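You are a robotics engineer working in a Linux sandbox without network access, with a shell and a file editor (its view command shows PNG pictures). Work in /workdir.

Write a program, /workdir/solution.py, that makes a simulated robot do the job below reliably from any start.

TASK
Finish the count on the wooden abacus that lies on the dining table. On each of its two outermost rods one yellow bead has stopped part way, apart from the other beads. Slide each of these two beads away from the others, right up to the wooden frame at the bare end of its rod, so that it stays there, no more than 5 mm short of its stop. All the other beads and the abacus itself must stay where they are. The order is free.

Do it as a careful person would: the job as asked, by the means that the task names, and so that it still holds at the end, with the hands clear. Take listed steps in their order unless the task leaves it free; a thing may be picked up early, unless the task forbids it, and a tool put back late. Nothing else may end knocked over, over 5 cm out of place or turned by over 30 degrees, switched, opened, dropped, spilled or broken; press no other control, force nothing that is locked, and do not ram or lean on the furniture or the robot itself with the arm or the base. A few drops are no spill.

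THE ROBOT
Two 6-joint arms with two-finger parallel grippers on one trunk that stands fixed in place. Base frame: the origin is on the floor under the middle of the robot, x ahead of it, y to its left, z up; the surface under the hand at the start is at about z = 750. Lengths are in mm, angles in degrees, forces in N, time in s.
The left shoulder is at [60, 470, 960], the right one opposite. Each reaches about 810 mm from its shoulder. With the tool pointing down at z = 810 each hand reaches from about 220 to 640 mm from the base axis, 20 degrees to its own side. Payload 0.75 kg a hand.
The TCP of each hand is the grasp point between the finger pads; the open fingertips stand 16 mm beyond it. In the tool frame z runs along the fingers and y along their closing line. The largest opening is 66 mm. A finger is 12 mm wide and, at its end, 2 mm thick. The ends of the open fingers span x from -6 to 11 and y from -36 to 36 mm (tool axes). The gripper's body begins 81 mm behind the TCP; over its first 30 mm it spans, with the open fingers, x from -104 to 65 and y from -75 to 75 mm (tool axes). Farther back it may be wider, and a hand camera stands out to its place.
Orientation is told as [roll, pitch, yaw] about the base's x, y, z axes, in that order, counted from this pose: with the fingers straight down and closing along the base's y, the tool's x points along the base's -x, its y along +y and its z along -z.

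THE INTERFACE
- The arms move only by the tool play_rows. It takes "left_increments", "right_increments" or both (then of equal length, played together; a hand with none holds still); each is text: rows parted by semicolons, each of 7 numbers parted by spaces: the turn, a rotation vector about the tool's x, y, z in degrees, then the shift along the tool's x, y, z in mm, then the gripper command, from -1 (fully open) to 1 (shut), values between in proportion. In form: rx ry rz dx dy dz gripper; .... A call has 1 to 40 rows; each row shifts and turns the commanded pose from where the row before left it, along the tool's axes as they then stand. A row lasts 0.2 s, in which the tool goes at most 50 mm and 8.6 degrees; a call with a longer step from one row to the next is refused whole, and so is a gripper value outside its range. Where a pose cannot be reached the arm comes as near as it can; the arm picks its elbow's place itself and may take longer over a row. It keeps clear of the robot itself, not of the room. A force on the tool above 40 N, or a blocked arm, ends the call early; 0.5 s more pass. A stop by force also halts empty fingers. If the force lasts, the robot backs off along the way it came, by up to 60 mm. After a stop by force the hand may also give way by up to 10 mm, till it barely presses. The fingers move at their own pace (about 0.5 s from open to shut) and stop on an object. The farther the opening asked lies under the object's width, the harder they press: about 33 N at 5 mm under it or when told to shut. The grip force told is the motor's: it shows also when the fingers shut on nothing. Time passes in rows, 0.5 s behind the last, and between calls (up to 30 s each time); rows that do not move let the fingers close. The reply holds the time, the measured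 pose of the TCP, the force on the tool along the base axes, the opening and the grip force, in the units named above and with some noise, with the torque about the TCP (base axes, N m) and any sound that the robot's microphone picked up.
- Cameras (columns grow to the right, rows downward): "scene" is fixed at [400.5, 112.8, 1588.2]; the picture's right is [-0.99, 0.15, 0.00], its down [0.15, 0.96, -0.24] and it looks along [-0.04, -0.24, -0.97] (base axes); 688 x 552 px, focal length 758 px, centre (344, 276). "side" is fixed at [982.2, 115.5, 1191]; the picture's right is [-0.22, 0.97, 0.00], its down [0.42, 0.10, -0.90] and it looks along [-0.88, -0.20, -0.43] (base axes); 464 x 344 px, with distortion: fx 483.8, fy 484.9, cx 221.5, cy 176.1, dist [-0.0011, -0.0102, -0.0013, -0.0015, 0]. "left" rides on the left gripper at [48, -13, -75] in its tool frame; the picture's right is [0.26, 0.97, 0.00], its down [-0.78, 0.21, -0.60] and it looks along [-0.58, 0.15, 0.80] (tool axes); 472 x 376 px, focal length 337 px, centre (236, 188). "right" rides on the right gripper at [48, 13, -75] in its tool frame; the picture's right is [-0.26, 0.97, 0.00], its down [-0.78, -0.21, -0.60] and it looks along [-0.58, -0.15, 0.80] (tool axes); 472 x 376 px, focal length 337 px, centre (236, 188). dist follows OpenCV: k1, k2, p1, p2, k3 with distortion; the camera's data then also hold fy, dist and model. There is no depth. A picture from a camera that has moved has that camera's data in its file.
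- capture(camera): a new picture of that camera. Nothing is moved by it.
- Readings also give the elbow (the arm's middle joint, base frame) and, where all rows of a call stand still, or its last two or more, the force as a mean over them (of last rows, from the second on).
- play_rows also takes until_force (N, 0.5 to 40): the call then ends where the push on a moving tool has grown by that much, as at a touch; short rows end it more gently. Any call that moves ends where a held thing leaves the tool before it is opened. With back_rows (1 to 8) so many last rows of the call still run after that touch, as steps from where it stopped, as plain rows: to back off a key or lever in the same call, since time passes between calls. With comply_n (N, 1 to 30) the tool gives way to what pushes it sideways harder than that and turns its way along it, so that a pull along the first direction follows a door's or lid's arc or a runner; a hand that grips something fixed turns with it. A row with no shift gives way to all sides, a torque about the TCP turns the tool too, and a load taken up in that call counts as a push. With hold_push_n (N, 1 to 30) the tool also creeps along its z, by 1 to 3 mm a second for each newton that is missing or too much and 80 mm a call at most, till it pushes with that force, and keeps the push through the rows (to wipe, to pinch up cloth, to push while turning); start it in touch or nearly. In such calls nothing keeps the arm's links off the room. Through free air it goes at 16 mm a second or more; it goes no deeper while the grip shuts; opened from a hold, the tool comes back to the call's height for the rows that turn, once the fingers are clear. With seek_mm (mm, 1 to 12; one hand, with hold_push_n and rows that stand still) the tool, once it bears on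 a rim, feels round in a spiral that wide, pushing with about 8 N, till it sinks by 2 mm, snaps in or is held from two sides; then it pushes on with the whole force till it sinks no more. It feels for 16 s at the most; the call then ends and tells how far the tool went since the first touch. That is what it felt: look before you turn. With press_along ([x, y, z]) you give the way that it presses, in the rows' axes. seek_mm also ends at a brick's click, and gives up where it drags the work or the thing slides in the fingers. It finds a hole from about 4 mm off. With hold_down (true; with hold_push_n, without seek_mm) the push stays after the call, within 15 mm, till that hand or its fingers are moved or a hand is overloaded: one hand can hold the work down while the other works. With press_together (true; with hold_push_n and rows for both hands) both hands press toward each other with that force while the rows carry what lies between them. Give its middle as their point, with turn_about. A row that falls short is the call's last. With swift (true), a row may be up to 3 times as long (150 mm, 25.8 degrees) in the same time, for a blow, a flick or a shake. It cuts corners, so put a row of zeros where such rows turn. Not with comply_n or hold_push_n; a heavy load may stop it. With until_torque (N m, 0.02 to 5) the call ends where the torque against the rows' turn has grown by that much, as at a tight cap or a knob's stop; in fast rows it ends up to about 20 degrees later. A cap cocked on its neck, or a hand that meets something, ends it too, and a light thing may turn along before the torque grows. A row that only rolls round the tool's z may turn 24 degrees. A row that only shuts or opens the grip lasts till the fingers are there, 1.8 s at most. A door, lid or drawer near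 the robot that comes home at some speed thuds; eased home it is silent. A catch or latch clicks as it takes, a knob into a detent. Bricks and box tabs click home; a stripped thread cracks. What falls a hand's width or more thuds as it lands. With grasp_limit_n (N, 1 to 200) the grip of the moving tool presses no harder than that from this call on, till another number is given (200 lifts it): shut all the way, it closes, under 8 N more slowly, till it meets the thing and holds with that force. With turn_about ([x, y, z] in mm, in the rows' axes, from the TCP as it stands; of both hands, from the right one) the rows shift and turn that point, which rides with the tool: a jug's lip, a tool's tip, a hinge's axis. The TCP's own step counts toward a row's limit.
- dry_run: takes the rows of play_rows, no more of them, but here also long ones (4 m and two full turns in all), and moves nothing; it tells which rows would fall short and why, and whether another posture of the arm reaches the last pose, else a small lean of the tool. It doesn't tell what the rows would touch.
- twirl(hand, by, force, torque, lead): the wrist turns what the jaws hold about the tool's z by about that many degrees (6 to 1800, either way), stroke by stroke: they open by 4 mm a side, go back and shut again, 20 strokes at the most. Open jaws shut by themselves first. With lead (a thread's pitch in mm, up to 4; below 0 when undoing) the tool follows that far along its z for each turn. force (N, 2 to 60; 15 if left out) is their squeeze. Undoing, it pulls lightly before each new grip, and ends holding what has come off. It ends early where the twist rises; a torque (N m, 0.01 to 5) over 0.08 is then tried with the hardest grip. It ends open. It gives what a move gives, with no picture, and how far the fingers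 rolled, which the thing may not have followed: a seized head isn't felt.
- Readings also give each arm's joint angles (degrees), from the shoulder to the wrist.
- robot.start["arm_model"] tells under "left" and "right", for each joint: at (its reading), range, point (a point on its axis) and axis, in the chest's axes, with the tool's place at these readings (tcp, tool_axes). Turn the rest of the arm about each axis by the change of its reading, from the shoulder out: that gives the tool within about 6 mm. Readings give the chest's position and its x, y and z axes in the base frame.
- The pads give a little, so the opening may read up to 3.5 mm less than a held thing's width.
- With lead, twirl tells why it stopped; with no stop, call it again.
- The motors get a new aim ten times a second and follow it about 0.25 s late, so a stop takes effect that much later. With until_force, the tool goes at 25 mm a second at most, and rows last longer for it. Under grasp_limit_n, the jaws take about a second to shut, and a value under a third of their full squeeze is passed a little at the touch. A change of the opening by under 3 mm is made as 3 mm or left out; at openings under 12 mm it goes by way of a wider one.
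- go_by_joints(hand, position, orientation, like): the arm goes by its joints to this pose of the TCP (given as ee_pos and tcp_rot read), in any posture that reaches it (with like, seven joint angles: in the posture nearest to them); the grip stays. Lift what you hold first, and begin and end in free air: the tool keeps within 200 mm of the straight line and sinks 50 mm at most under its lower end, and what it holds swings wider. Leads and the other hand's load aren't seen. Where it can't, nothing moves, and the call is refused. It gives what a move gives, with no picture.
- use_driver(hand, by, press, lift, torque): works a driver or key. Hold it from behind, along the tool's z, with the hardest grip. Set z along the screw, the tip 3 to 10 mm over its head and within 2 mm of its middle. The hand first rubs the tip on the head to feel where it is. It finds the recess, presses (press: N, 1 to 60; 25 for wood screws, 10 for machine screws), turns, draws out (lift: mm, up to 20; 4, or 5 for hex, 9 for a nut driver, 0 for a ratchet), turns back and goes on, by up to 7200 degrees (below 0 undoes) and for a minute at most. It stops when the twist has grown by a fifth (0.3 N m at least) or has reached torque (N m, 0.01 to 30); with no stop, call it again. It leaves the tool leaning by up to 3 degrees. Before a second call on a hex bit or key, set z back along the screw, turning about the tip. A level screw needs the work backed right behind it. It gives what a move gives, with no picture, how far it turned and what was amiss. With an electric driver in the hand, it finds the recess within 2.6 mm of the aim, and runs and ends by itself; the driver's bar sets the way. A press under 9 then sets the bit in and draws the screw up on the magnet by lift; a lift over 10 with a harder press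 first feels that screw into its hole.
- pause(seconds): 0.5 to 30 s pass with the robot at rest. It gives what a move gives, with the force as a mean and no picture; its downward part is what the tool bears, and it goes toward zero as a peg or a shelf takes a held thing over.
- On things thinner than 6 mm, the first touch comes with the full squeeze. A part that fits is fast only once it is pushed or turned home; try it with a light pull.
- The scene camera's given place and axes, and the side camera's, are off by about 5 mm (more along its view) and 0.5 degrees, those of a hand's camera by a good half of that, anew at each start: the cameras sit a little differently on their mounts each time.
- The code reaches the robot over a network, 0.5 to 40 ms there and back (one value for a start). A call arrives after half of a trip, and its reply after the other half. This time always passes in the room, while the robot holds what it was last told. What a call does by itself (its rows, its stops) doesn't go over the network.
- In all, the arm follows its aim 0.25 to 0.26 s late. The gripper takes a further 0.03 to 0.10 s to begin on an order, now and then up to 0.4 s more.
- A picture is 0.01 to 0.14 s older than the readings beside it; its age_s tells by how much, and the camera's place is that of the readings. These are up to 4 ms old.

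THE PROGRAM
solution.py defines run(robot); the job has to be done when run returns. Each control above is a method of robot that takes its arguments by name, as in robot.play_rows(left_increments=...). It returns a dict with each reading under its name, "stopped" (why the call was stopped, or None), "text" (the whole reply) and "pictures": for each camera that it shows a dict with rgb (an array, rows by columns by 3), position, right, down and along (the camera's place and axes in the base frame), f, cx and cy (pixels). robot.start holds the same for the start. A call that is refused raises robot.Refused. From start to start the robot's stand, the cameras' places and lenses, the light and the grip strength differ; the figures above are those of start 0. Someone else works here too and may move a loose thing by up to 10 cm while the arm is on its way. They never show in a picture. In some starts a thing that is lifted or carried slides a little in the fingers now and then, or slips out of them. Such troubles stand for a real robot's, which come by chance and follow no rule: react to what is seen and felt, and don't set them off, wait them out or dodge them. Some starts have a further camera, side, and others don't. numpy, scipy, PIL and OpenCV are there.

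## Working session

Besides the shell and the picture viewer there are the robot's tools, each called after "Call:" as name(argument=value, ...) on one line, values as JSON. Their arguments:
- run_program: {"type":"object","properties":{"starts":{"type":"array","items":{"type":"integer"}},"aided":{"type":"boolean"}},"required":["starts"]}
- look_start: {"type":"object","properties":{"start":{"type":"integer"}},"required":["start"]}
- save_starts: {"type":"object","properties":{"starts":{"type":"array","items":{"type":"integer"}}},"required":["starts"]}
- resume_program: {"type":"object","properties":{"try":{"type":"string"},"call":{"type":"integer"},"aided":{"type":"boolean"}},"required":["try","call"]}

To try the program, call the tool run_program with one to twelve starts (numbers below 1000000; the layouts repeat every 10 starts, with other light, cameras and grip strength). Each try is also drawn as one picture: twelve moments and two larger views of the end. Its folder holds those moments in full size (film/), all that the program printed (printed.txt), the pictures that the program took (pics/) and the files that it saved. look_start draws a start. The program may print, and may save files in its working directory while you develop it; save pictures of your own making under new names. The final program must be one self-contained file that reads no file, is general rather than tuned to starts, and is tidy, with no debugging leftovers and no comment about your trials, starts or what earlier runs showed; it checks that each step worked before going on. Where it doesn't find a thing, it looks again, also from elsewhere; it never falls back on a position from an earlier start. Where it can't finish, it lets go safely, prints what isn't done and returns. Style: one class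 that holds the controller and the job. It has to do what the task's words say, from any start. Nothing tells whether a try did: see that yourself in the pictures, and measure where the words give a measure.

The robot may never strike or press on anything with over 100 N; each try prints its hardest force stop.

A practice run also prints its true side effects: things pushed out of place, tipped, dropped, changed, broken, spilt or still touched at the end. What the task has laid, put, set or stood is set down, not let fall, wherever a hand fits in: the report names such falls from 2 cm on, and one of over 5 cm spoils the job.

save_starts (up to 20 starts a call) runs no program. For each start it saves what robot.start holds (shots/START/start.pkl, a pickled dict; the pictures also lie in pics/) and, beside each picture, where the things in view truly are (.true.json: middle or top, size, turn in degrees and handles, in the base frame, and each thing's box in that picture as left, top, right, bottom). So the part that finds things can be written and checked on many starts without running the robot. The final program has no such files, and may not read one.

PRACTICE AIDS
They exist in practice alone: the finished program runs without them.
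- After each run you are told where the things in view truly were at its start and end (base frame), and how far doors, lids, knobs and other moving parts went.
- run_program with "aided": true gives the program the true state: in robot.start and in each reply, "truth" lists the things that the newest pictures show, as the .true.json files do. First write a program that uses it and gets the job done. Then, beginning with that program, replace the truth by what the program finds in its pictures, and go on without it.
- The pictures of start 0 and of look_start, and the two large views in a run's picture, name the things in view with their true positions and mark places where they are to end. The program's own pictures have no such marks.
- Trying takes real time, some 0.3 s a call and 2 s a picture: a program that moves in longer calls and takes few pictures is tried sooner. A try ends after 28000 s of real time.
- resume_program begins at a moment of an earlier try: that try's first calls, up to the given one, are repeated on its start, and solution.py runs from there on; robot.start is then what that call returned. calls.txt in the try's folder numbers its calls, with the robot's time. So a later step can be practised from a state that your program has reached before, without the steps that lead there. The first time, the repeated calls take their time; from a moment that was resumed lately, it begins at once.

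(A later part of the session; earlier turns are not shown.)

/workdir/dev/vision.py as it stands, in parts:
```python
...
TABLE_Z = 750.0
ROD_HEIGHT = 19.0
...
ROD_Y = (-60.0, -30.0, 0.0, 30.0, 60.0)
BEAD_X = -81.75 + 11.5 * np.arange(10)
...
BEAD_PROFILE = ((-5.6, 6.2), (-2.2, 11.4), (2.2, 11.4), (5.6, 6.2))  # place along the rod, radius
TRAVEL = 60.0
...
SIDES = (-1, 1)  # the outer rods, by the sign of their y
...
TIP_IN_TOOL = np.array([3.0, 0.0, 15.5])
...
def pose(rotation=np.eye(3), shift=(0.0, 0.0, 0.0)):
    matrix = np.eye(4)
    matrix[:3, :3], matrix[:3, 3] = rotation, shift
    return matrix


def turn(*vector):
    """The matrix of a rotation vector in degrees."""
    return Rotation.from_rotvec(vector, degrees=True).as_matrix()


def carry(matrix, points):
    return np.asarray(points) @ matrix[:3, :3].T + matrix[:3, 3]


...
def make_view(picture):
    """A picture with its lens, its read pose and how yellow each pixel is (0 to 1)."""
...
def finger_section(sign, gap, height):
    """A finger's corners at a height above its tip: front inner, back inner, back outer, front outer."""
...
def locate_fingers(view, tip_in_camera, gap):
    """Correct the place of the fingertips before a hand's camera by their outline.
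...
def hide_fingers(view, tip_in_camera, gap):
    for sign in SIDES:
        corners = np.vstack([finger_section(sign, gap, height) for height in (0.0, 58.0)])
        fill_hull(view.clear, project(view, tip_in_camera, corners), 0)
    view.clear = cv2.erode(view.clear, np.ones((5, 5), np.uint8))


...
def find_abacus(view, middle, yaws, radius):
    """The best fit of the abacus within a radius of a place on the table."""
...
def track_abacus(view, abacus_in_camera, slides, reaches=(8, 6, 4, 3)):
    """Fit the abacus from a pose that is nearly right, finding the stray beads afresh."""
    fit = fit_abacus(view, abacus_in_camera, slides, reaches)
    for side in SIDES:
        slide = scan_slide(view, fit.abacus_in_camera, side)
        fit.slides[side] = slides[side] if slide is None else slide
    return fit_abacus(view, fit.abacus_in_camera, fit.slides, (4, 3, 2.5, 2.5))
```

```bash
cd /workdir/dev; cat > job.py <<'E'


# The motions.
HANDS = {-1: "right", 1: "left"}  # by the sign of their y
POINTING_DOWN = np.diag([-1.0, 1.0, -1.0])
PARK = np.array([390.0, 280.0, 1010.0])  # of the left hand; the right one mirrors it
TILTS = ((20, 10), (24, 12), (28, 14), (32, 16), (36, 18))  # forward and inward, for ever more reach
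TURNED_ROUND = 172.0
LANE_INSIDE, LANE_ABOVE = 5.5, 4.0  # where the fingertip runs beside the rod
HOVER = 80.0
SLANT = 0.5  # forward for each mm down, so that no loaded joint has to reverse
FAST, SLOW, GENTLE = 30.0, 5.0, 2.0  # mm a row
AIM_SHORT, NEAR_ENOUGH, DONE_WITHIN = 0.6, 1.3, 3.0  # of a bead from its stop
GOOD_FIT = 0.6
ATTEMPTS = 4


class AbacusJob:
    """The arm controller and the job. A step that fails raises RuntimeError."""

    def __init__(self, robot):
        self.robot = robot
        self.reading = robot.start
        self.abacus_in_base = None
        self.slides = dict.fromkeys(SIDES, TRAVEL / 2)
        self.tip_in_tool = {side: pose(shift=TIP_IN_TOOL) for side in SIDES}
        self.finger_fixes = {side: [] for side in SIDES}

    # Moving

    def tool(self, side):
        """The pose of a hand as its motors read it."""
        hand = HANDS[side]
        rotation = Rotation.from_euler("xyz", self.reading[f"{hand}_tcp_rot"], degrees=True)
        return pose(rotation.as_matrix() @ POINTING_DOWN, self.reading[f"{hand}_ee_pos"])

    def gap(self, side):
        return self.reading[f"{HANDS[side]}_finger_gap"]

    @staticmethod
    def rows(start, goal, pace):
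        """Rows along the straight line between two poses, with the fingers open."""
        change = np.linalg.inv(start) @ goal
        spin = Rotation.from_matrix(change[:3, :3]).as_rotvec(degrees=True)
        count = int(max(np.linalg.norm(change[:3, 3]) / pace, np.linalg.norm(spin) / 7.0)) + 1
        shifts = [change[:3, 3] / count @ turn(*spin * row / count) for row in range(count)]
        return [" ".join(f"{value:.4f}" for value in (*spin / count, *shift, -1)) for shift in shifts]

    def move(self, side, goal, pace):
        """Move by what is lacking from the read pose to the goal, and come to rest."""
        hand = HANDS[side]
        rows = self.rows(self.tool(side), goal, pace) + ["0 0 0 0 0 0 -1"]
        for first in range(0, len(rows), 40):
            self.reading = self.robot.play_rows(**{f"{hand}_increments": ";".join(rows[first:first + 40])})
            if self.reading["stopped"]:
                raise RuntimeError(f"the {hand} hand was stopped: {self.reading['stopped']}")
            if "out of reach" in self.reading["text"]:
                raise RuntimeError(f"the {hand} hand fell short of its goal")

    def shift(self, side, step, pace):
        """Shift a hand along the axes of the abacus."""
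        self.move(side, pose(shift=self.abacus_in_base[:3, :3] @ step) @ self.tool(side), pace)

    def in_reach(self, side, goals):
        poses = [self.tool(side), *goals]
        rows = [row for start, goal in zip(poses, goals) for row in self.rows(start, goal, 45.0)]
        reply = self.robot.dry_run(**{f"{HANDS[side]}_increments": ";".join(rows[:40])})
        return "fall short" not in reply["text"]

    def lift(self, side):
        """Raise a hand clear of the abacus. Straight up, as the tip sinks if it is drawn back first."""
        clear = TABLE_Z + ROD_HEIGHT + HOVER
        for _ in range(3):
            lacking = clear - self.tool(side)[2, 3]
            if lacking <= 0:
                return
            self.move(side, pose(shift=(0, 0, lacking + 35.0)) @ self.tool(side), FAST / 2)
        raise RuntimeError(f"the {HANDS[side]} hand does not rise")

    def park(self, side):
        """Take a hand aside, half turned round, with its camera facing the middle of the table."""
        self.lift(side)
        self.move(side, pose(turn(0, 0, -side * 90) @ POINTING_DOWN, PARK * [1, side, 1]), FAST)

    # Looking

    def view(self, camera):
        return make_view(self.robot.capture(camera=camera)["pictures"][camera])

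    def hand_view(self, side):
        """A picture of a hand's camera with the fingers masked, and the pose of their tips before it."""
        fixes = self.finger_fixes[side]
        view = self.view(HANDS[side])
        expected = np.linalg.inv(view.camera_in_base) @ self.tool(side) @ pose(shift=TIP_IN_TOOL)
        if len(fixes) < 5:
            tip_in_camera, share = locate_fingers(view, expected, self.gap(side))
            if share > 0.7:
                fixes.append(tip_in_camera)
        if not fixes:
            raise RuntimeError(f"the {HANDS[side]} camera does not show its fingertips")
        tip_in_camera = pose(fixes[0][:3, :3], np.median(fixes, axis=0)[:3, 3])
        hide_fingers(view, tip_in_camera, self.gap(side))
        return view, tip_in_camera

    def note_slides(self, fit):
        self.slides.update({side: fit.slides[side] for side in SIDES if fit.bead_seen[side]})

    def survey(self):
        """Find the abacus with the fixed camera or, failing that, with those of the parked hands."""
        for side in (None, None, *SIDES):
            view = self.view("scene") if side is None else self.hand_view(side)[0]
            fit = find_abacus(view, np.array([450.0, 0.0]), np.arange(0, 360, 6), 320.0)
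            if fit.quality > GOOD_FIT:
                found = view.camera_in_base @ fit.abacus_in_camera
                yaw = np.degrees(np.arctan2(found[1, 0], found[0, 0]))
                self.abacus_in_base = pose(turn(0, 0, yaw), (*found[:2, 3], TABLE_Z + ROD_HEIGHT))
                self.note_slides(fit)
                return
        raise RuntimeError("no camera shows the abacus")

    def look(self, side, afresh=False):
        """Measure the fingertips against the abacus; returns whether the bead of this side was seen.

        What the readings lack to agree with the picture is kept in tip_in_tool.
        Unless it looks afresh, the abacus has to be where it was at the last look.
        """
        for _ in range(2):
            view, tip_in_camera = self.hand_view(side)
            if afresh:
                yaw = np.degrees(np.arctan2(self.abacus_in_base[1, 0], self.abacus_in_base[0, 0]))
                fit = find_abacus(view, self.abacus_in_base[:3, 3], yaw + np.arange(-15, 16, 3), 60.0)
            else:
                fit = track_abacus(view, tip_in_camera @ np.linalg.inv(self.tip(side)), self.slides)
            if fit.quality > GOOD_FIT:
                break
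        else:
            raise RuntimeError(f"the {HANDS[side]} camera does not find the abacus where it was")
        expected = self.corner(side)
        tip_in_base = self.abacus_in_base @ np.linalg.inv(fit.abacus_in_camera) @ tip_in_camera
        self.tip_in_tool[side] = np.linalg.inv(self.tool(side)) @ tip_in_base
        if not afresh and np.linalg.norm(self.corner(side) - expected) > 5.0:
            raise RuntimeError("the abacus has moved")
        self.note_slides(fit)
        return fit.bead_seen[side]

    # The pushing finger, in the frame of the abacus

    def tip(self, side):
        return np.linalg.inv(self.abacus_in_base) @ self.tool(side) @ self.tip_in_tool[side]

    def pushing_tip(self, side, height=0.0):
        """A section of the finger that lies outermost when the hand is turned round (tip frame)."""
        return finger_section(-side, self.gap(side), height)

    def corner(self, side):
        """Where the corner is that pushes the bead."""
        return carry(self.tip(side), self.pushing_tip(side)[3])

    def tool_for(self, side, corner, attitude):
        """The reading at which the pushing corner is at a place, with the hand in an attitude."""
        tip = pose(attitude, corner - attitude @ self.pushing_tip(side)[3])
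        return self.abacus_in_base @ tip @ np.linalg.inv(self.tip_in_tool[side])

    @staticmethod
    def lane(side, x, height=0.0):
        """A point of the corner's way: level beside the rod at x, or on the slant that comes down there."""
        return np.array([x - SLANT * height, side * (ROD_Y[-1] - LANE_INSIDE), LANE_ABOVE + height])

    @staticmethod
    def bead_back(slide):
        return BEAD_X[-1] + slide + BEAD_PROFILE[0][0]

    def entry(self, side, attitude):
        """The x at which the corner goes in, with the finger between the stray bead and the others."""
        outline = np.array([self.pushing_tip(side, height)[2] for height in range(25)])
        outline = (outline - self.pushing_tip(side)[3]) @ attitude.T
        length = -outline[outline[:, 2] + LANE_ABOVE < BEAD_PROFILE[1][1], 0].min()
        back = self.bead_back(self.slides[side])
        room = back - length - (BEAD_X[-2] + BEAD_PROFILE[2][0])
        if room < 5.0:
            raise RuntimeError("there is no room for a finger behind the bead")
        return back - min(room / 2, 8.0)

    def choose_attitude(self, side):
        """The most upright attitude in which the arm reaches the whole stroke with something to spare."""
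        for forward, inward in TILTS:
            attitude = (turn(-side * inward, 0, 0) @ turn(0, -forward, 0)
                        @ turn(0, 0, -side * TURNED_ROUND) @ POINTING_DOWN)
            way = [self.lane(side, self.entry(side, attitude), HOVER),
                   self.lane(side, self.bead_back(TRAVEL) + 25.0)]
            if self.in_reach(side, [self.tool_for(side, corner, attitude) for corner in way]):
                return attitude
        raise RuntimeError(f"the bead is out of the {HANDS[side]} hand's reach")

    # The job

    def short_of_stop(self, side):
        return TRAVEL - self.slides[side]

    def hover(self, side):
        """Bring the finger above its way in, in its true attitude; returns the x at which it goes in."""
        self.tip_in_tool[side] = pose(shift=TIP_IN_TOOL)
        for height in (HOVER + 30.0, HOVER + 15.0, HOVER, HOVER):
            attitude = self.choose_attitude(side)
            corner = self.lane(side, self.entry(side, attitude), height)
            self.move(side, self.tool_for(side, corner, attitude), FAST)
            seen = self.look(side, afresh=True)
            askew = Rotation.from_matrix(self.tip(side)[:3, :3] @ attitude.T).magnitude()
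            if seen and height < HOVER + 30.0 and np.degrees(askew) < 3.0:
                return self.entry(side, self.tip(side)[:3, :3])
        raise RuntimeError("the hand does not settle above the bead")

    def descend(self, side, entry):
        """Go down the slant behind the bead in ever shorter steps, looking after each."""
        for _ in range(14):
            corner = self.corner(side)
            height = corner[2] - LANE_ABOVE
            astray = np.abs(corner - self.lane(side, entry, height))
            if height < 20.0 and (astray[0] > 4.5 or astray[1] > 3.0):
                raise RuntimeError("the finger is off its way in")
            if height < 1.5:
                return
            self.shift(side, self.lane(side, entry, max(0.65 * height - 4.0, 0.0)) - corner, SLOW)
            self.look(side)
        raise RuntimeError("the finger does not get down behind the bead")

    def push(self, side):
        """Push the bead along in steps till the picture shows it at its stop."""
        first_slide = self.slides[side]
        for _ in range(16):
            if self.short_of_stop(side) < NEAR_ENOUGH:
                return
            corner = self.corner(side)
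            overlap = corner[0] - self.bead_back(self.slides[side])
            astray = (self.lane(side, corner[0]) - corner)[1:]
            if overlap > 5.0 or np.linalg.norm(astray) > 4.0:
                raise RuntimeError("the finger has missed the bead")
            touching = self.slides[side] > first_slide + 1.5 and overlap > -3.0
            lacking = self.short_of_stop(side) - AIM_SHORT - (0.0 if touching else overlap)
            step = min(lacking - 2.0, 7.0) if lacking > 3.5 else max(lacking, 0.5)
            self.shift(side, [step, *np.clip(0.8 * astray, -0.4 * step, 0.4 * step)], GENTLE)
            if not (self.look(side) or self.look(side)):
                raise RuntimeError("the bead is out of sight")
        raise RuntimeError("the bead does not get to its stop")

    def slide_bead(self, side):
        """One go at a bead: over it, down behind it, along, up, and a look from above."""
        entry = self.hover(side)
        self.descend(side, entry)
        self.push(side)
        self.lift(side)
        if not self.look(side, afresh=True):
            raise RuntimeError("the bead is out of sight")

    def unfinished(self):
        return [side for side in SIDES if self.short_of_stop(side) > DONE_WITHIN]

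    def attempt(self, step, *arguments):
        """Run a step; returns whether it worked, and tells why if it did not."""
        try:
            step(*arguments)
        except (RuntimeError, self.robot.Refused) as trouble:
            print(f"{step.__name__}: {trouble}")
            return False
        return True

    def clear_and_survey(self, sides):
        parked = [self.attempt(self.park, side) or self.attempt(self.park, side) for side in sides]
        return all(parked) and (self.attempt(self.survey) or self.attempt(self.survey))

    def run(self):
        goes = dict.fromkeys(SIDES, 0)
        ready = self.clear_and_survey(SIDES)
        while ready:
            waiting = [side for side in self.unfinished() if goes[side] < ATTEMPTS]
            if not waiting:
                break
            side = min(waiting, key=goes.get)
            goes[side] += 1
            self.attempt(self.slide_bead, side)
            ready = self.clear_and_survey([side])
        for side in SIDES:
            if side not in self.unfinished():
                print(f"The {HANDS[side]} bead is at the frame, {max(self.short_of_stop(side), 0.0):.1f} mm from its stop.")
            else:
                print(f"Not done: the {HANDS[side]} bead is not at the frame.")


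def run(robot):
    AbacusJob(robot).run()
E
cat > dbg.py <<'E'

np.set_printoptions(suppress=True, precision=1)
_look, _survey, _fit, _choose = AbacusJob.look, AbacusJob.survey, fit_abacus, AbacusJob.choose_attitude
_last = {}
def fit_abacus(*a):
    _last['f'] = _fit(*a); return _last['f']
def look(self, side, afresh=False):
    e = self.corner(side)
    try: return _look(self, side, afresh)
    finally:
        c = self.corner(side); f = _last['f']
        print(HANDS[side][0], 'A' if afresh else ' ', 't%.0f' % self.reading['t'], 'x %.1f dy %.1f dz %.1f' % (c[0], -side * (self.lane(side, 0)[1] - c[1]), c[2] - LANE_ABOVE), 'jump', c - e,
              'slide %.1f' % f.slides[side], int(f.bead_seen[side]), 'ov %.1f' % (c[0] - self.bead_back(self.slides[side])), 'q %.2f' % f.quality)
def survey(self):
    _survey(self); A = self.abacus_in_base
    print('SURVEY', A[:2, 3], 'yaw %.2f' % np.degrees(np.arctan2(A[1, 0], A[0, 0])), np.array(list(self.slides.values())))
def choose(self, side):
    a = _choose(self, side); print('tilt %.0f' % np.degrees(np.arccos(-a[2, 2])), end=' '); return a
AbacusJob.look, AbacusJob.survey, AbacusJob.choose_attitude = look, survey, choose
E
cat vision.py job.py dbg.py > ../solution.py
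```

```text
(no output)
```

Call:
run_program(starts=[0])

```text
start 0: the program ran to its end; ended at 94 s after 131 calls; force stops 0; side effects: none; picture: runs/005_start0/film.png
truly, at the start (base frame, mm): bead 1 of the ones middle [487.0, 10.0, 769.0], slid to 35.0 (shut 0.0, open 60.0); bead 1 of the ten thousands middle [487.0, -110.0, 769.0], slid to 35.0 (shut 0.0, open 60.0); bead 10 of the ten thousands middle [348.0, -110.0, 769.0], slid to 0.0 (shut 0.0, open 60.0); bead 9 of the ten thousands middle [360.0, -110.0, 769.0], slid to 0.0 (shut 0.0, open 60.0); bead 8 of the ten thousands middle [371.0, -110.0, 769.0], slid to 0.0 (shut 0.0, open 60.0); bead 10 of the thousands middle [348.0, -80.0, 769.0], slid to 0.0 (shut 0.0, open 60.0); bead 10 of the ones middle [348.0, 10.0, 769.0], slid to 0.0 (shut 0.0, open 60.0); bead 7 of the ten thousands middle [383.0, -110.0, 769.0], slid to 0.0 (shut 0.0, open 60.0); bead 9 of the thousands middle [360.0, -80.0, 769.0], slid to 0.0 (shut 0.0, open 60.0); bead 9 of the ones middle [360.0, 10.0, 769.0], slid to 0.0 (shut 0.0, open 60.0); bead 8 of the thousands middle [371.0, -80.0, 769.0], slid to 0.0 (shut 0.0, open 60.0); bead 8 of the ones middle [371.0, 10.0, 769.0], slid to 0.0 (shut 0.0, open 60.0); bead 6 of the ten thousands middle [394.0, -110.0, 769.0], slid to 0.0 (shut 0.0, open 60.0); bead 7 of the ones middle [383.0, 10.0, 769.0], slid to 0.0 (shut 0.0, open 60.0); bead 7 of the thousands middle [383.0, -80.0, 769.0], slid to 0.0 (shut 0.0, open 60.0); bead 5 of the ten thousands middle [406.0, -110.0, 769.0], slid to 0.0 (shut 0.0, open 60.0)
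truly, at the end (base frame, mm): bead 1 of the ones middle [487.0, 10.0, 769.0], slid to 35.0 (shut 0.0, open 60.0); bead 1 of the ten thousands middle [487.0, -110.0, 769.0], slid to 35.0 (shut 0.0, open 60.0); bead 7 of the ten thousands middle [383.0, -110.0, 769.0], slid to 0.0 (shut 0.0, open 60.0); bead 6 of the ten thousands middle [394.0, -110.0, 769.0], slid to 0.0 (shut 0.0, open 60.0); bead 8 of the ten thousands middle [371.0, -110.0, 769.0], slid to 0.0 (shut 0.0, open 60.0); bead 5 of the ten thousands middle [406.0, -110.0, 769.0], slid to 0.0 (shut 0.0, open 60.0); bead 9 of the ten thousands middle [360.0, -110.0, 769.0], slid to 0.0 (shut 0.0, open 60.0); bead 4 of the ten thousands middle [417.0, -110.0, 769.0], slid to 0.0 (shut 0.0, open 60.0); bead 10 of the ten thousands middle [348.0, -110.0, 769.0], slid to 0.0 (shut 0.0, open 60.0); bead 3 of the ten thousands middle [429.0, -110.0, 769.0], slid to 0.0 (shut 0.0, open 60.0); bead 2 of the ten thousands middle [440.0, -110.0, 769.0], slid to 0.0 (shut 0.0, open 60.0); bead 7 of the thousands middle [383.0, -80.0, 769.0], slid to 0.0 (shut 0.0, open 60.0); bead 6 of the thousands middle [394.0, -80.0, 769.0], slid to 0.0 (shut 0.0, open 60.0); bead 8 of the thousands middle [371.0, -80.0, 769.0], slid to 0.0 (shut 0.0, open 60.0); bead 5 of the thousands middle [406.0, -80.0, 769.0], slid to 0.0 (shut 0.0, open 60.0); bead 9 of the thousands middle [360.0, -80.0, 769.0], slid to 0.0 (shut 0.0, open 60.0)
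truly, parts that move: bead 1 of the ones slides from 0 (shut) to 60 (open) mm: 35 at the start, 35 to 35 on the way, 35 at the end; bead 1 of the ten thousands slides from 0 (shut) to 60 (open) mm: 35 at the start, 35 to 35 on the way, 35 at the end; bead 10 of the ten thousands slides from 0 (shut) to 60 (open) mm: 0 at the start, 0 to 0 on the way, 0 at the end; bead 9 of the ten thousands slides from 0 (shut) to 60 (open) mm: 0 at the start, 0 to 0 on the way, 0 at the end; bead 8 of the ten thousands slides from 0 (shut) to 60 (open) mm: 0 at the start, 0 to 0 on the way, 0 at the end; bead 10 of the thousands slides from 0 (shut) to 60 (open) mm: 0 at the start, 0 to 0 on the way, 0 at the end; bead 10 of the ones slides from 0 (shut) to 60 (open) mm: 0 at the start, 0 to 0 on the way, 0 at the end; bead 7 of the ten thousands slides from 0 (shut) to 60 (open) mm: 0 at the start, 0 to 0 on the way, 0 at the end
5 jump [ 0.2 -0.2  0.2] slide 30.0 0 ov -46.4 q 0.97
slide_bead: the hand does not settle above the bead
SURVEY [434.4 -51.9] yaw 0.20 [35.4 35.8]
tilt 27 l A t45 x -5.3 dy 10.3 dz 113.4 jump [ 1.8  7.1 -5.6] slide 30.0 0 ov -57.3 q 0.97
tilt 27 l A t46 x -1.6 dy -0.4 dz 98.6 jump [ 0.2  2.1 -2. ] slide 30.0 0 ov -53.6 q 0.96
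tilt 27 l A t48 x -0.4 dy 1.6 dz 74.8 jump [-0.6 -0.2  0. ] slide 30.0 0 ov -52.4 q 0.96
tilt 27 l A t49 x 3.3 dy -0.6 dz 78.3 jump [0.3 0.2 0.1] slide 28.4 0 ov -48.7 q 0.96
slide_bead: the hand does not settle above the bead
SURVEY [434.4 -51.9] yaw 0.21 [35.3 35.8]
tilt 22 r A t56 x -12.5 dy 1.9 dz 116.8 jump [ 0.5  2.3 -1.7] slide 30.0 0 ov -64.0 q 0.98
tilt 22 r A t57 x -4.7 dy 0.8 dz 94.2 jump [-0.6 -0.5 -0.6] slide 30.0 0 ov -56.1 q 0.98
tilt 22 r A t58 x 1.1 dy -1.9 dz 79.8 jump [ 0.3 -0.1 -0.2] slide 30.0 0 ov -50.4 q 0.97
tilt 22 r A t59 x 4.6 dy -1.7 dz 80.7 jump [-0.   0.3  0.1] slide 30.0 0 ov -46.9 q 0.97
slide_bead: the hand does not settle above the bead
SURVEY [434.4 -51.9] yaw 0.21 [35.4 35.8]
tilt 27 l A t66 x -10.8 dy 10.9 dz 111.8 jump [ 1.4  7.3 -5.6] slide 30.0 0 ov -62.7 q 0.98
tilt 27 l A t67 x -2.7 dy -0.6 dz 95.6 jump [ 0.1  1.9 -1.9] slide 30.0 0 ov -54.6 q 0.97
tilt 27 l A t69 x 2.9 dy -2.0 dz 78.8 jump [ 0.   0.3 -0.6] slide 30.0 0 ov -49.1 q 0.96
tilt 27 l A t70 x 4.1 dy -1.3 dz 79.2 jump [ 0.1 -0.2  0.7] slide 30.0 0 ov -47.9 q 0.96
slide_bead: the hand does not settle above the bead
SURVEY [434.4 -51.9] yaw 0.22 [35.3 35.8]
tilt 22 r A t77 x -9.4 dy 2.0 dz 118.8 jump [ 0.6  1.7 -1.9] slide 30.0 0 ov -60.9 q 0.98
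tilt 22 r A t78 x -2.7 dy -1.3 dz 95.9 jump [-0.5  0.2 -0.2] slide 30.0 0 ov -54.1 q 0.97
tilt 22 r A t79 x 0.8 dy -0.5 dz 80.0 jump [ 0.  -0.1 -0.1] slide 30.0 0 ov -50.7 q 0.98
tilt 22 r A t80 x 3.9 dy -1.1 dz 79.7 jump [ 0.3  0.  -0.6] slide 30.0 0 ov -47.6 q 0.97
slide_bead: the hand does not settle above the bead
SURVEY [434.4 -51.9] yaw 0.21 [35.4 35.9]
tilt 27 l A t87 x -11.6 dy 10.4 dz 114.7 jump [ 2.   7.2 -5.3] slide 30.0 0 ov -63.6 q 0.98
tilt 27 l A t88 x -1.7 dy -0.1 dz 96.5 jump [-0.4  2.3 -2.9] slide 30.0 0 ov -53.7 q 0.98
tilt 27 l A t90 x 1.4 dy -1.2 dz 79.6 jump [-0.2 -0.3  0.3] slide 30.0 0 ov -50.6 q 0.96
tilt 27 l A t91 x 5.3 dy -1.5 dz 79.5 jump [ 0.2 -0.1  0.3] slide 30.0 0 ov -46.7 q 0.96
slide_bead: the hand does not settle above the bead
SURVEY [434.4 -51.8] yaw 0.22 [35.3 35.8]
Not done: the right bead is not at the frame.
Not done: the left bead is not at the frame.
```

```bash
cd /workdir/runs/005_start0; python3 - <<'E'
import glob,cv2,numpy as np
r=sorted(glob.glob('pics/*_right.png'))[1:5];l=sorted(glob.glob('pics/*_left.png'))[1:5]
cv2.imwrite('/workdir/dev/h.png',np.vstack([np.hstack([cv2.imread(p) for p in q[::3]]) for q in(r,l)]))
E
```

```text
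(no output)
```

View /workdir/dev/h.png

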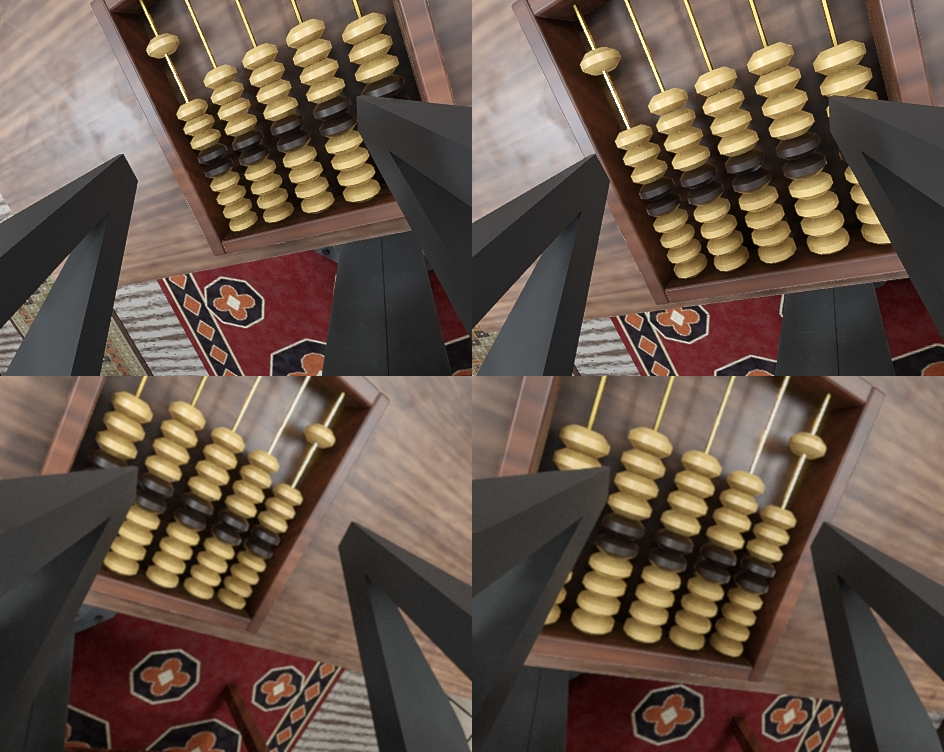

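```bash
cd /workdir/dev; python3 - <<'E'
s=open('job.py').read()
a=s.index("    def hover(self"); b=s.index("    def descend(")
s=s[:a]+'''    def hover(self, side):
        """Look from straight above the bead, then go to the top of the slant in the true attitude."""
        self.tip_in_tool[side] = pose(shift=TIP_IN_TOOL)
        for count in range(5):
            attitude = self.choose_attitude(side)
            corner = self.lane(side, self.entry(side, attitude), HOVER)
            if count == 0:
                corner += [SLANT * HOVER, 0.0, 30.0]
            self.move(side, self.tool_for(side, corner, attitude), FAST)
            self.look(side, afresh=True)
            askew = Rotation.from_matrix(self.tip(side)[:3, :3] @ attitude.T).magnitude()
            if count > 0 and np.degrees(askew) < 3.0:
                return
        raise RuntimeError("the hand does not settle above the bead")

'''+s[b:]
s=s.replace("def descend(self, side, entry):","def descend(self, side):").replace('''looking after each."""
        for _ in range(14):''','''looking after each."""
        entry = self.entry(side, self.tip(side)[:3, :3])
        for _ in range(14):''')
s=s.replace('''        entry = self.hover(side)
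        self.descend(side, entry)''','''        self.hover(side)
        self.descend(side)''')
s=s.replace('''        if not self.look(side, afresh=True):
            raise RuntimeError("the bead is out of sight")
''','''        self.look(side, afresh=True)
''')
s=s.replace('''corner, SLOW)
            self.look(side)
''','''corner, SLOW)
            if not self.look(side) and height < 20.0:
                raise RuntimeError("the bead is out of sight")
''')
open('job.py','w').write(s)
E
cat vision.py job.py dbg.py > ../solution.py
```

```text
(no output)
```

Call:
run_program(starts=[0])

```text
start 0: the program ran to its end; ended at 99 s after 107 calls; force stops 0; side effects: none; picture: runs/006_start0/film.png
truly, at the start (base frame, mm): bead 1 of the ones middle [487.0, 10.0, 769.0], slid to 35.0 (shut 0.0, open 60.0); bead 1 of the ten thousands middle [487.0, -110.0, 769.0], slid to 35.0 (shut 0.0, open 60.0); bead 10 of the ten thousands middle [348.0, -110.0, 769.0], slid to 0.0 (shut 0.0, open 60.0); bead 9 of the ten thousands middle [360.0, -110.0, 769.0], slid to 0.0 (shut 0.0, open 60.0); bead 8 of the ten thousands middle [371.0, -110.0, 769.0], slid to 0.0 (shut 0.0, open 60.0); bead 10 of the thousands middle [348.0, -80.0, 769.0], slid to 0.0 (shut 0.0, open 60.0); bead 10 of the ones middle [348.0, 10.0, 769.0], slid to 0.0 (shut 0.0, open 60.0); bead 7 of the ten thousands middle [383.0, -110.0, 769.0], slid to 0.0 (shut 0.0, open 60.0); bead 9 of the thousands middle [360.0, -80.0, 769.0], slid to 0.0 (shut 0.0, open 60.0); bead 9 of the ones middle [360.0, 10.0, 769.0], slid to 0.0 (shut 0.0, open 60.0); bead 8 of the thousands middle [371.0, -80.0, 769.0], slid to 0.0 (shut 0.0, open 60.0); bead 8 of the ones middle [371.0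, 10.0, 769.0], slid to 0.0 (shut 0.0, open 60.0); bead 6 of the ten thousands middle [394.0, -110.0, 769.0], slid to 0.0 (shut 0.0, open 60.0); bead 7 of the ones middle [383.0, 10.0, 769.0], slid to 0.0 (shut 0.0, open 60.0); bead 7 of the thousands middle [383.0, -80.0, 769.0], slid to 0.0 (shut 0.0, open 60.0); bead 5 of the ten thousands middle [406.0, -110.0, 769.0], slid to 0.0 (shut 0.0, open 60.0)
truly, at the end (base frame, mm): bead 1 of the ones middle [512.0, 10.0, 769.0], slid to 60.0 (shut 0.0, open 60.0); bead 1 of the ten thousands middle [512.0, -110.0, 769.0], slid to 60.0 (shut 0.0, open 60.0); bead 7 of the ten thousands middle [383.0, -110.0, 769.0], slid to 0.0 (shut 0.0, open 60.0); bead 6 of the ten thousands middle [394.0, -110.0, 769.0], slid to 0.0 (shut 0.0, open 60.0); bead 8 of the ten thousands middle [371.0, -110.0, 769.0], slid to 0.0 (shut 0.0, open 60.0); bead 5 of the ten thousands middle [406.0, -110.0, 769.0], slid to 0.0 (shut 0.0, open 60.0); bead 9 of the ten thousands middle [360.0, -110.0, 769.0], slid to 0.0 (shut 0.0, open 60.0); bead 4 of the ten thousands middle [417.0, -110.0, 769.0], slid to 0.0 (shut 0.0, open 60.0); bead 10 of the ten thousands middle [348.0, -110.0, 769.0], slid to 0.0 (shut 0.0, open 60.0); bead 3 of the ten thousands middle [429.0, -110.0, 769.0], slid to 0.0 (shut 0.0, open 60.0); bead 2 of the ten thousands middle [440.0, -110.0, 769.0], slid to 0.0 (shut 0.0, open 60.0); bead 7 of the thousands middle [383.0, -80.0, 769.0], slid to 0.0 (shut 0.0, open 60.0); bead 6 of the thousands middle [394.0, -80.0, 769.0], slid to 0.0 (shut 0.0, open 60.0); bead 8 of the thousands middle [371.0, -80.0, 769.0], slid to 0.0 (shut 0.0, open 60.0); bead 5 of the thousands middle [406.0, -80.0, 769.0], slid to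 0.0 (shut 0.0, open 60.0); bead 9 of the thousands middle [360.0, -80.0, 769.0], slid to 0.0 (shut 0.0, open 60.0)
truly, parts that move: bead 1 of the ones slides from 0 (shut) to 60 (open) mm: 35 at the start, 35 to 60 on the way, 60 at the end; bead 1 of the ten thousands slides from 0 (shut) to 60 (open) mm: 35 at the start, 35 to 60 on the way, 60 at the end; bead 10 of the ten thousands slides from 0 (shut) to 60 (open) mm: 0 at the start, 0 to 0 on the way, 0 at the end; bead 9 of the ten thousands slides from 0 (shut) to 60 (open) mm: 0 at the start, 0 to 0 on the way, 0 at the end; bead 8 of the ten thousands slides from 0 (shut) to 60 (open) mm: 0 at the start, 0 to 0 on the way, 0 at the end; bead 10 of the thousands slides from 0 (shut) to 60 (open) mm: 0 at the start, 0 to 0 on the way, 0 at the end; bead 10 of the ones slides from 0 (shut) to 60 (open) mm: 0 at the start, 0 to 0 on the way, 0 at the end; bead 7 of the ten thousands slides from 0 (shut) to 60 (open) mm: 0 at the start, 0 to 0 on the way, 0 at the end
43.6 dy 9.1 dz 109.7 jump [ 0.3  7.5 -5.9] slide 34.4 1 ov -7.0 q 0.99
tilt 27 l A t40 x 3.1 dy 4.3 dz 57.5 jump [ 0.7  1.1 -1.5] slide 30.0 0 ov -47.5 q 0.94
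l   t42 x 25.4 dy -3.7 dz 57.7 jump [ 0.4  0.4 -0.3] slide 34.6 1 ov -25.4 q 0.95
l   t44 x 28.1 dy -4.5 dz 38.4 jump [0.4 0.3 0.6] slide 34.7 1 ov -22.8 q 0.95
l   t46 x 30.7 dy 1.4 dz 21.2 jump [0.4 0.5 0.3] slide 34.7 1 ov -20.1 q 0.90
l   t48 x 36.9 dy 4.2 dz 5.0 jump [0.1 0.2 0.2] slide 35.0 1 ov -14.3 q 0.89
slide_bead: the finger is off its way in
SURVEY [434.4 -51.8] yaw 0.22 [60.6 35.8]
tilt 27 l A t57 x 43.8 dy 9.6 dz 113.8 jump [ 0.7  7.3 -6. ] slide 34.4 1 ov -6.8 q 1.00
tilt 27 l A t59 x 3.0 dy 1.9 dz 56.2 jump [ 0.4  1.5 -1.3] slide 30.0 0 ov -47.6 q 0.96
l   t61 x 25.7 dy -2.0 dz 55.4 jump [ 0.2 -0.1 -0.2] slide 34.7 1 ov -25.2 q 0.95
l   t63 x 29.2 dy -3.4 dz 34.8 jump [0.4 0.6 0.4] slide 34.7 1 ov -21.6 q 0.94
l   t64 x 33.5 dy -0.4 dz 20.6 jump [0.1 0.4 0.4] slide 34.7 1 ov -17.4 q 0.90
l   t66 x 35.9 dy 3.0 dz 6.0 jump [ 0.2 -0.   0.2] slide 35.0 1 ov -15.2 q 0.91
slide_bead: the finger is off its way in
SURVEY [434.4 -51.8] yaw 0.22 [60.6 35.8]
tilt 27 l A t74 x 43.6 dy 11.2 dz 115.8 jump [ 0.8  7.3 -5.8] slide 34.5 1 ov -7.0 q 0.99
tilt 27 l A t76 x 3.5 dy 1.9 dz 62.2 jump [ 0.2  1.5 -1.4] slide 30.0 0 ov -47.1 q 0.95
l   t78 x 23.1 dy -0.5 dz 52.2 jump [ 0.3  0.3 -0.1] slide 34.6 1 ov -27.7 q 0.95
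l   t80 x 27.8 dy -1.3 dz 31.1 jump [0.4 0.3 0.4] slide 34.6 1 ov -22.9 q 0.92
l   t82 x 33.8 dy -0.1 dz 15.8 jump [0.2 0.3 0.3] slide 34.9 1 ov -17.2 q 0.91
l   t83 x 40.8 dy 0.4 dz 6.2 jump [0.3 0.1 0.2] slide 35.0 1 ov -10.3 q 0.90
l   t84 x 42.1 dy 0.0 dz 1.2 jump [-0.2 -0.  -0.1] slide 35.1 1 ov -9.1 q 0.87
l   t86 x 50.7 dy -2.0 dz 1.0 jump [ 0.  -0.2  0.3] slide 35.0 1 ov -0.5 q 0.88
l   t87 x 57.0 dy 1.1 dz -0.8 jump [-0.  -0.1 -0.4] slide 42.2 1 ov -1.3 q 0.90
l   t89 x 62.9 dy -1.2 dz -0.3 jump [-0.3  0.   0.1] slide 47.2 1 ov -0.5 q 0.92
l   t91 x 70.4 dy -0.7 dz 1.1 jump [ 0.1 -0.4 -0.3] slide 54.1 1 ov 0.1 q 0.91
l   t92 x 73.3 dy 0.1 dz -0.8 jump [-0.1 -0.1  0.3] slide 58.3 1 ov -1.1 q 0.91
l   t93 x 73.7 dy -0.5 dz -0.7 jump [-0.  -0.  -0.1] slide 58.6 1 ov -1.0 q 0.92
l   t94 x 74.8 dy -0.3 dz -0.4 jump [0.1 0.4 0.3] slide 59.7 1 ov -1.0 q 0.85
l A t96 x 72.6 dy 2.0 dz 59.8 jump [-0.5 -2.1 -1. ] slide 59.8 1 ov -3.4 q 0.97
SURVEY [434.4 -51.8] yaw 0.23 [60.5 61.1]
The right bead is at the frame, 0.0 mm from its stop.
The left bead is at the frame, 0.0 mm from its stop.
```

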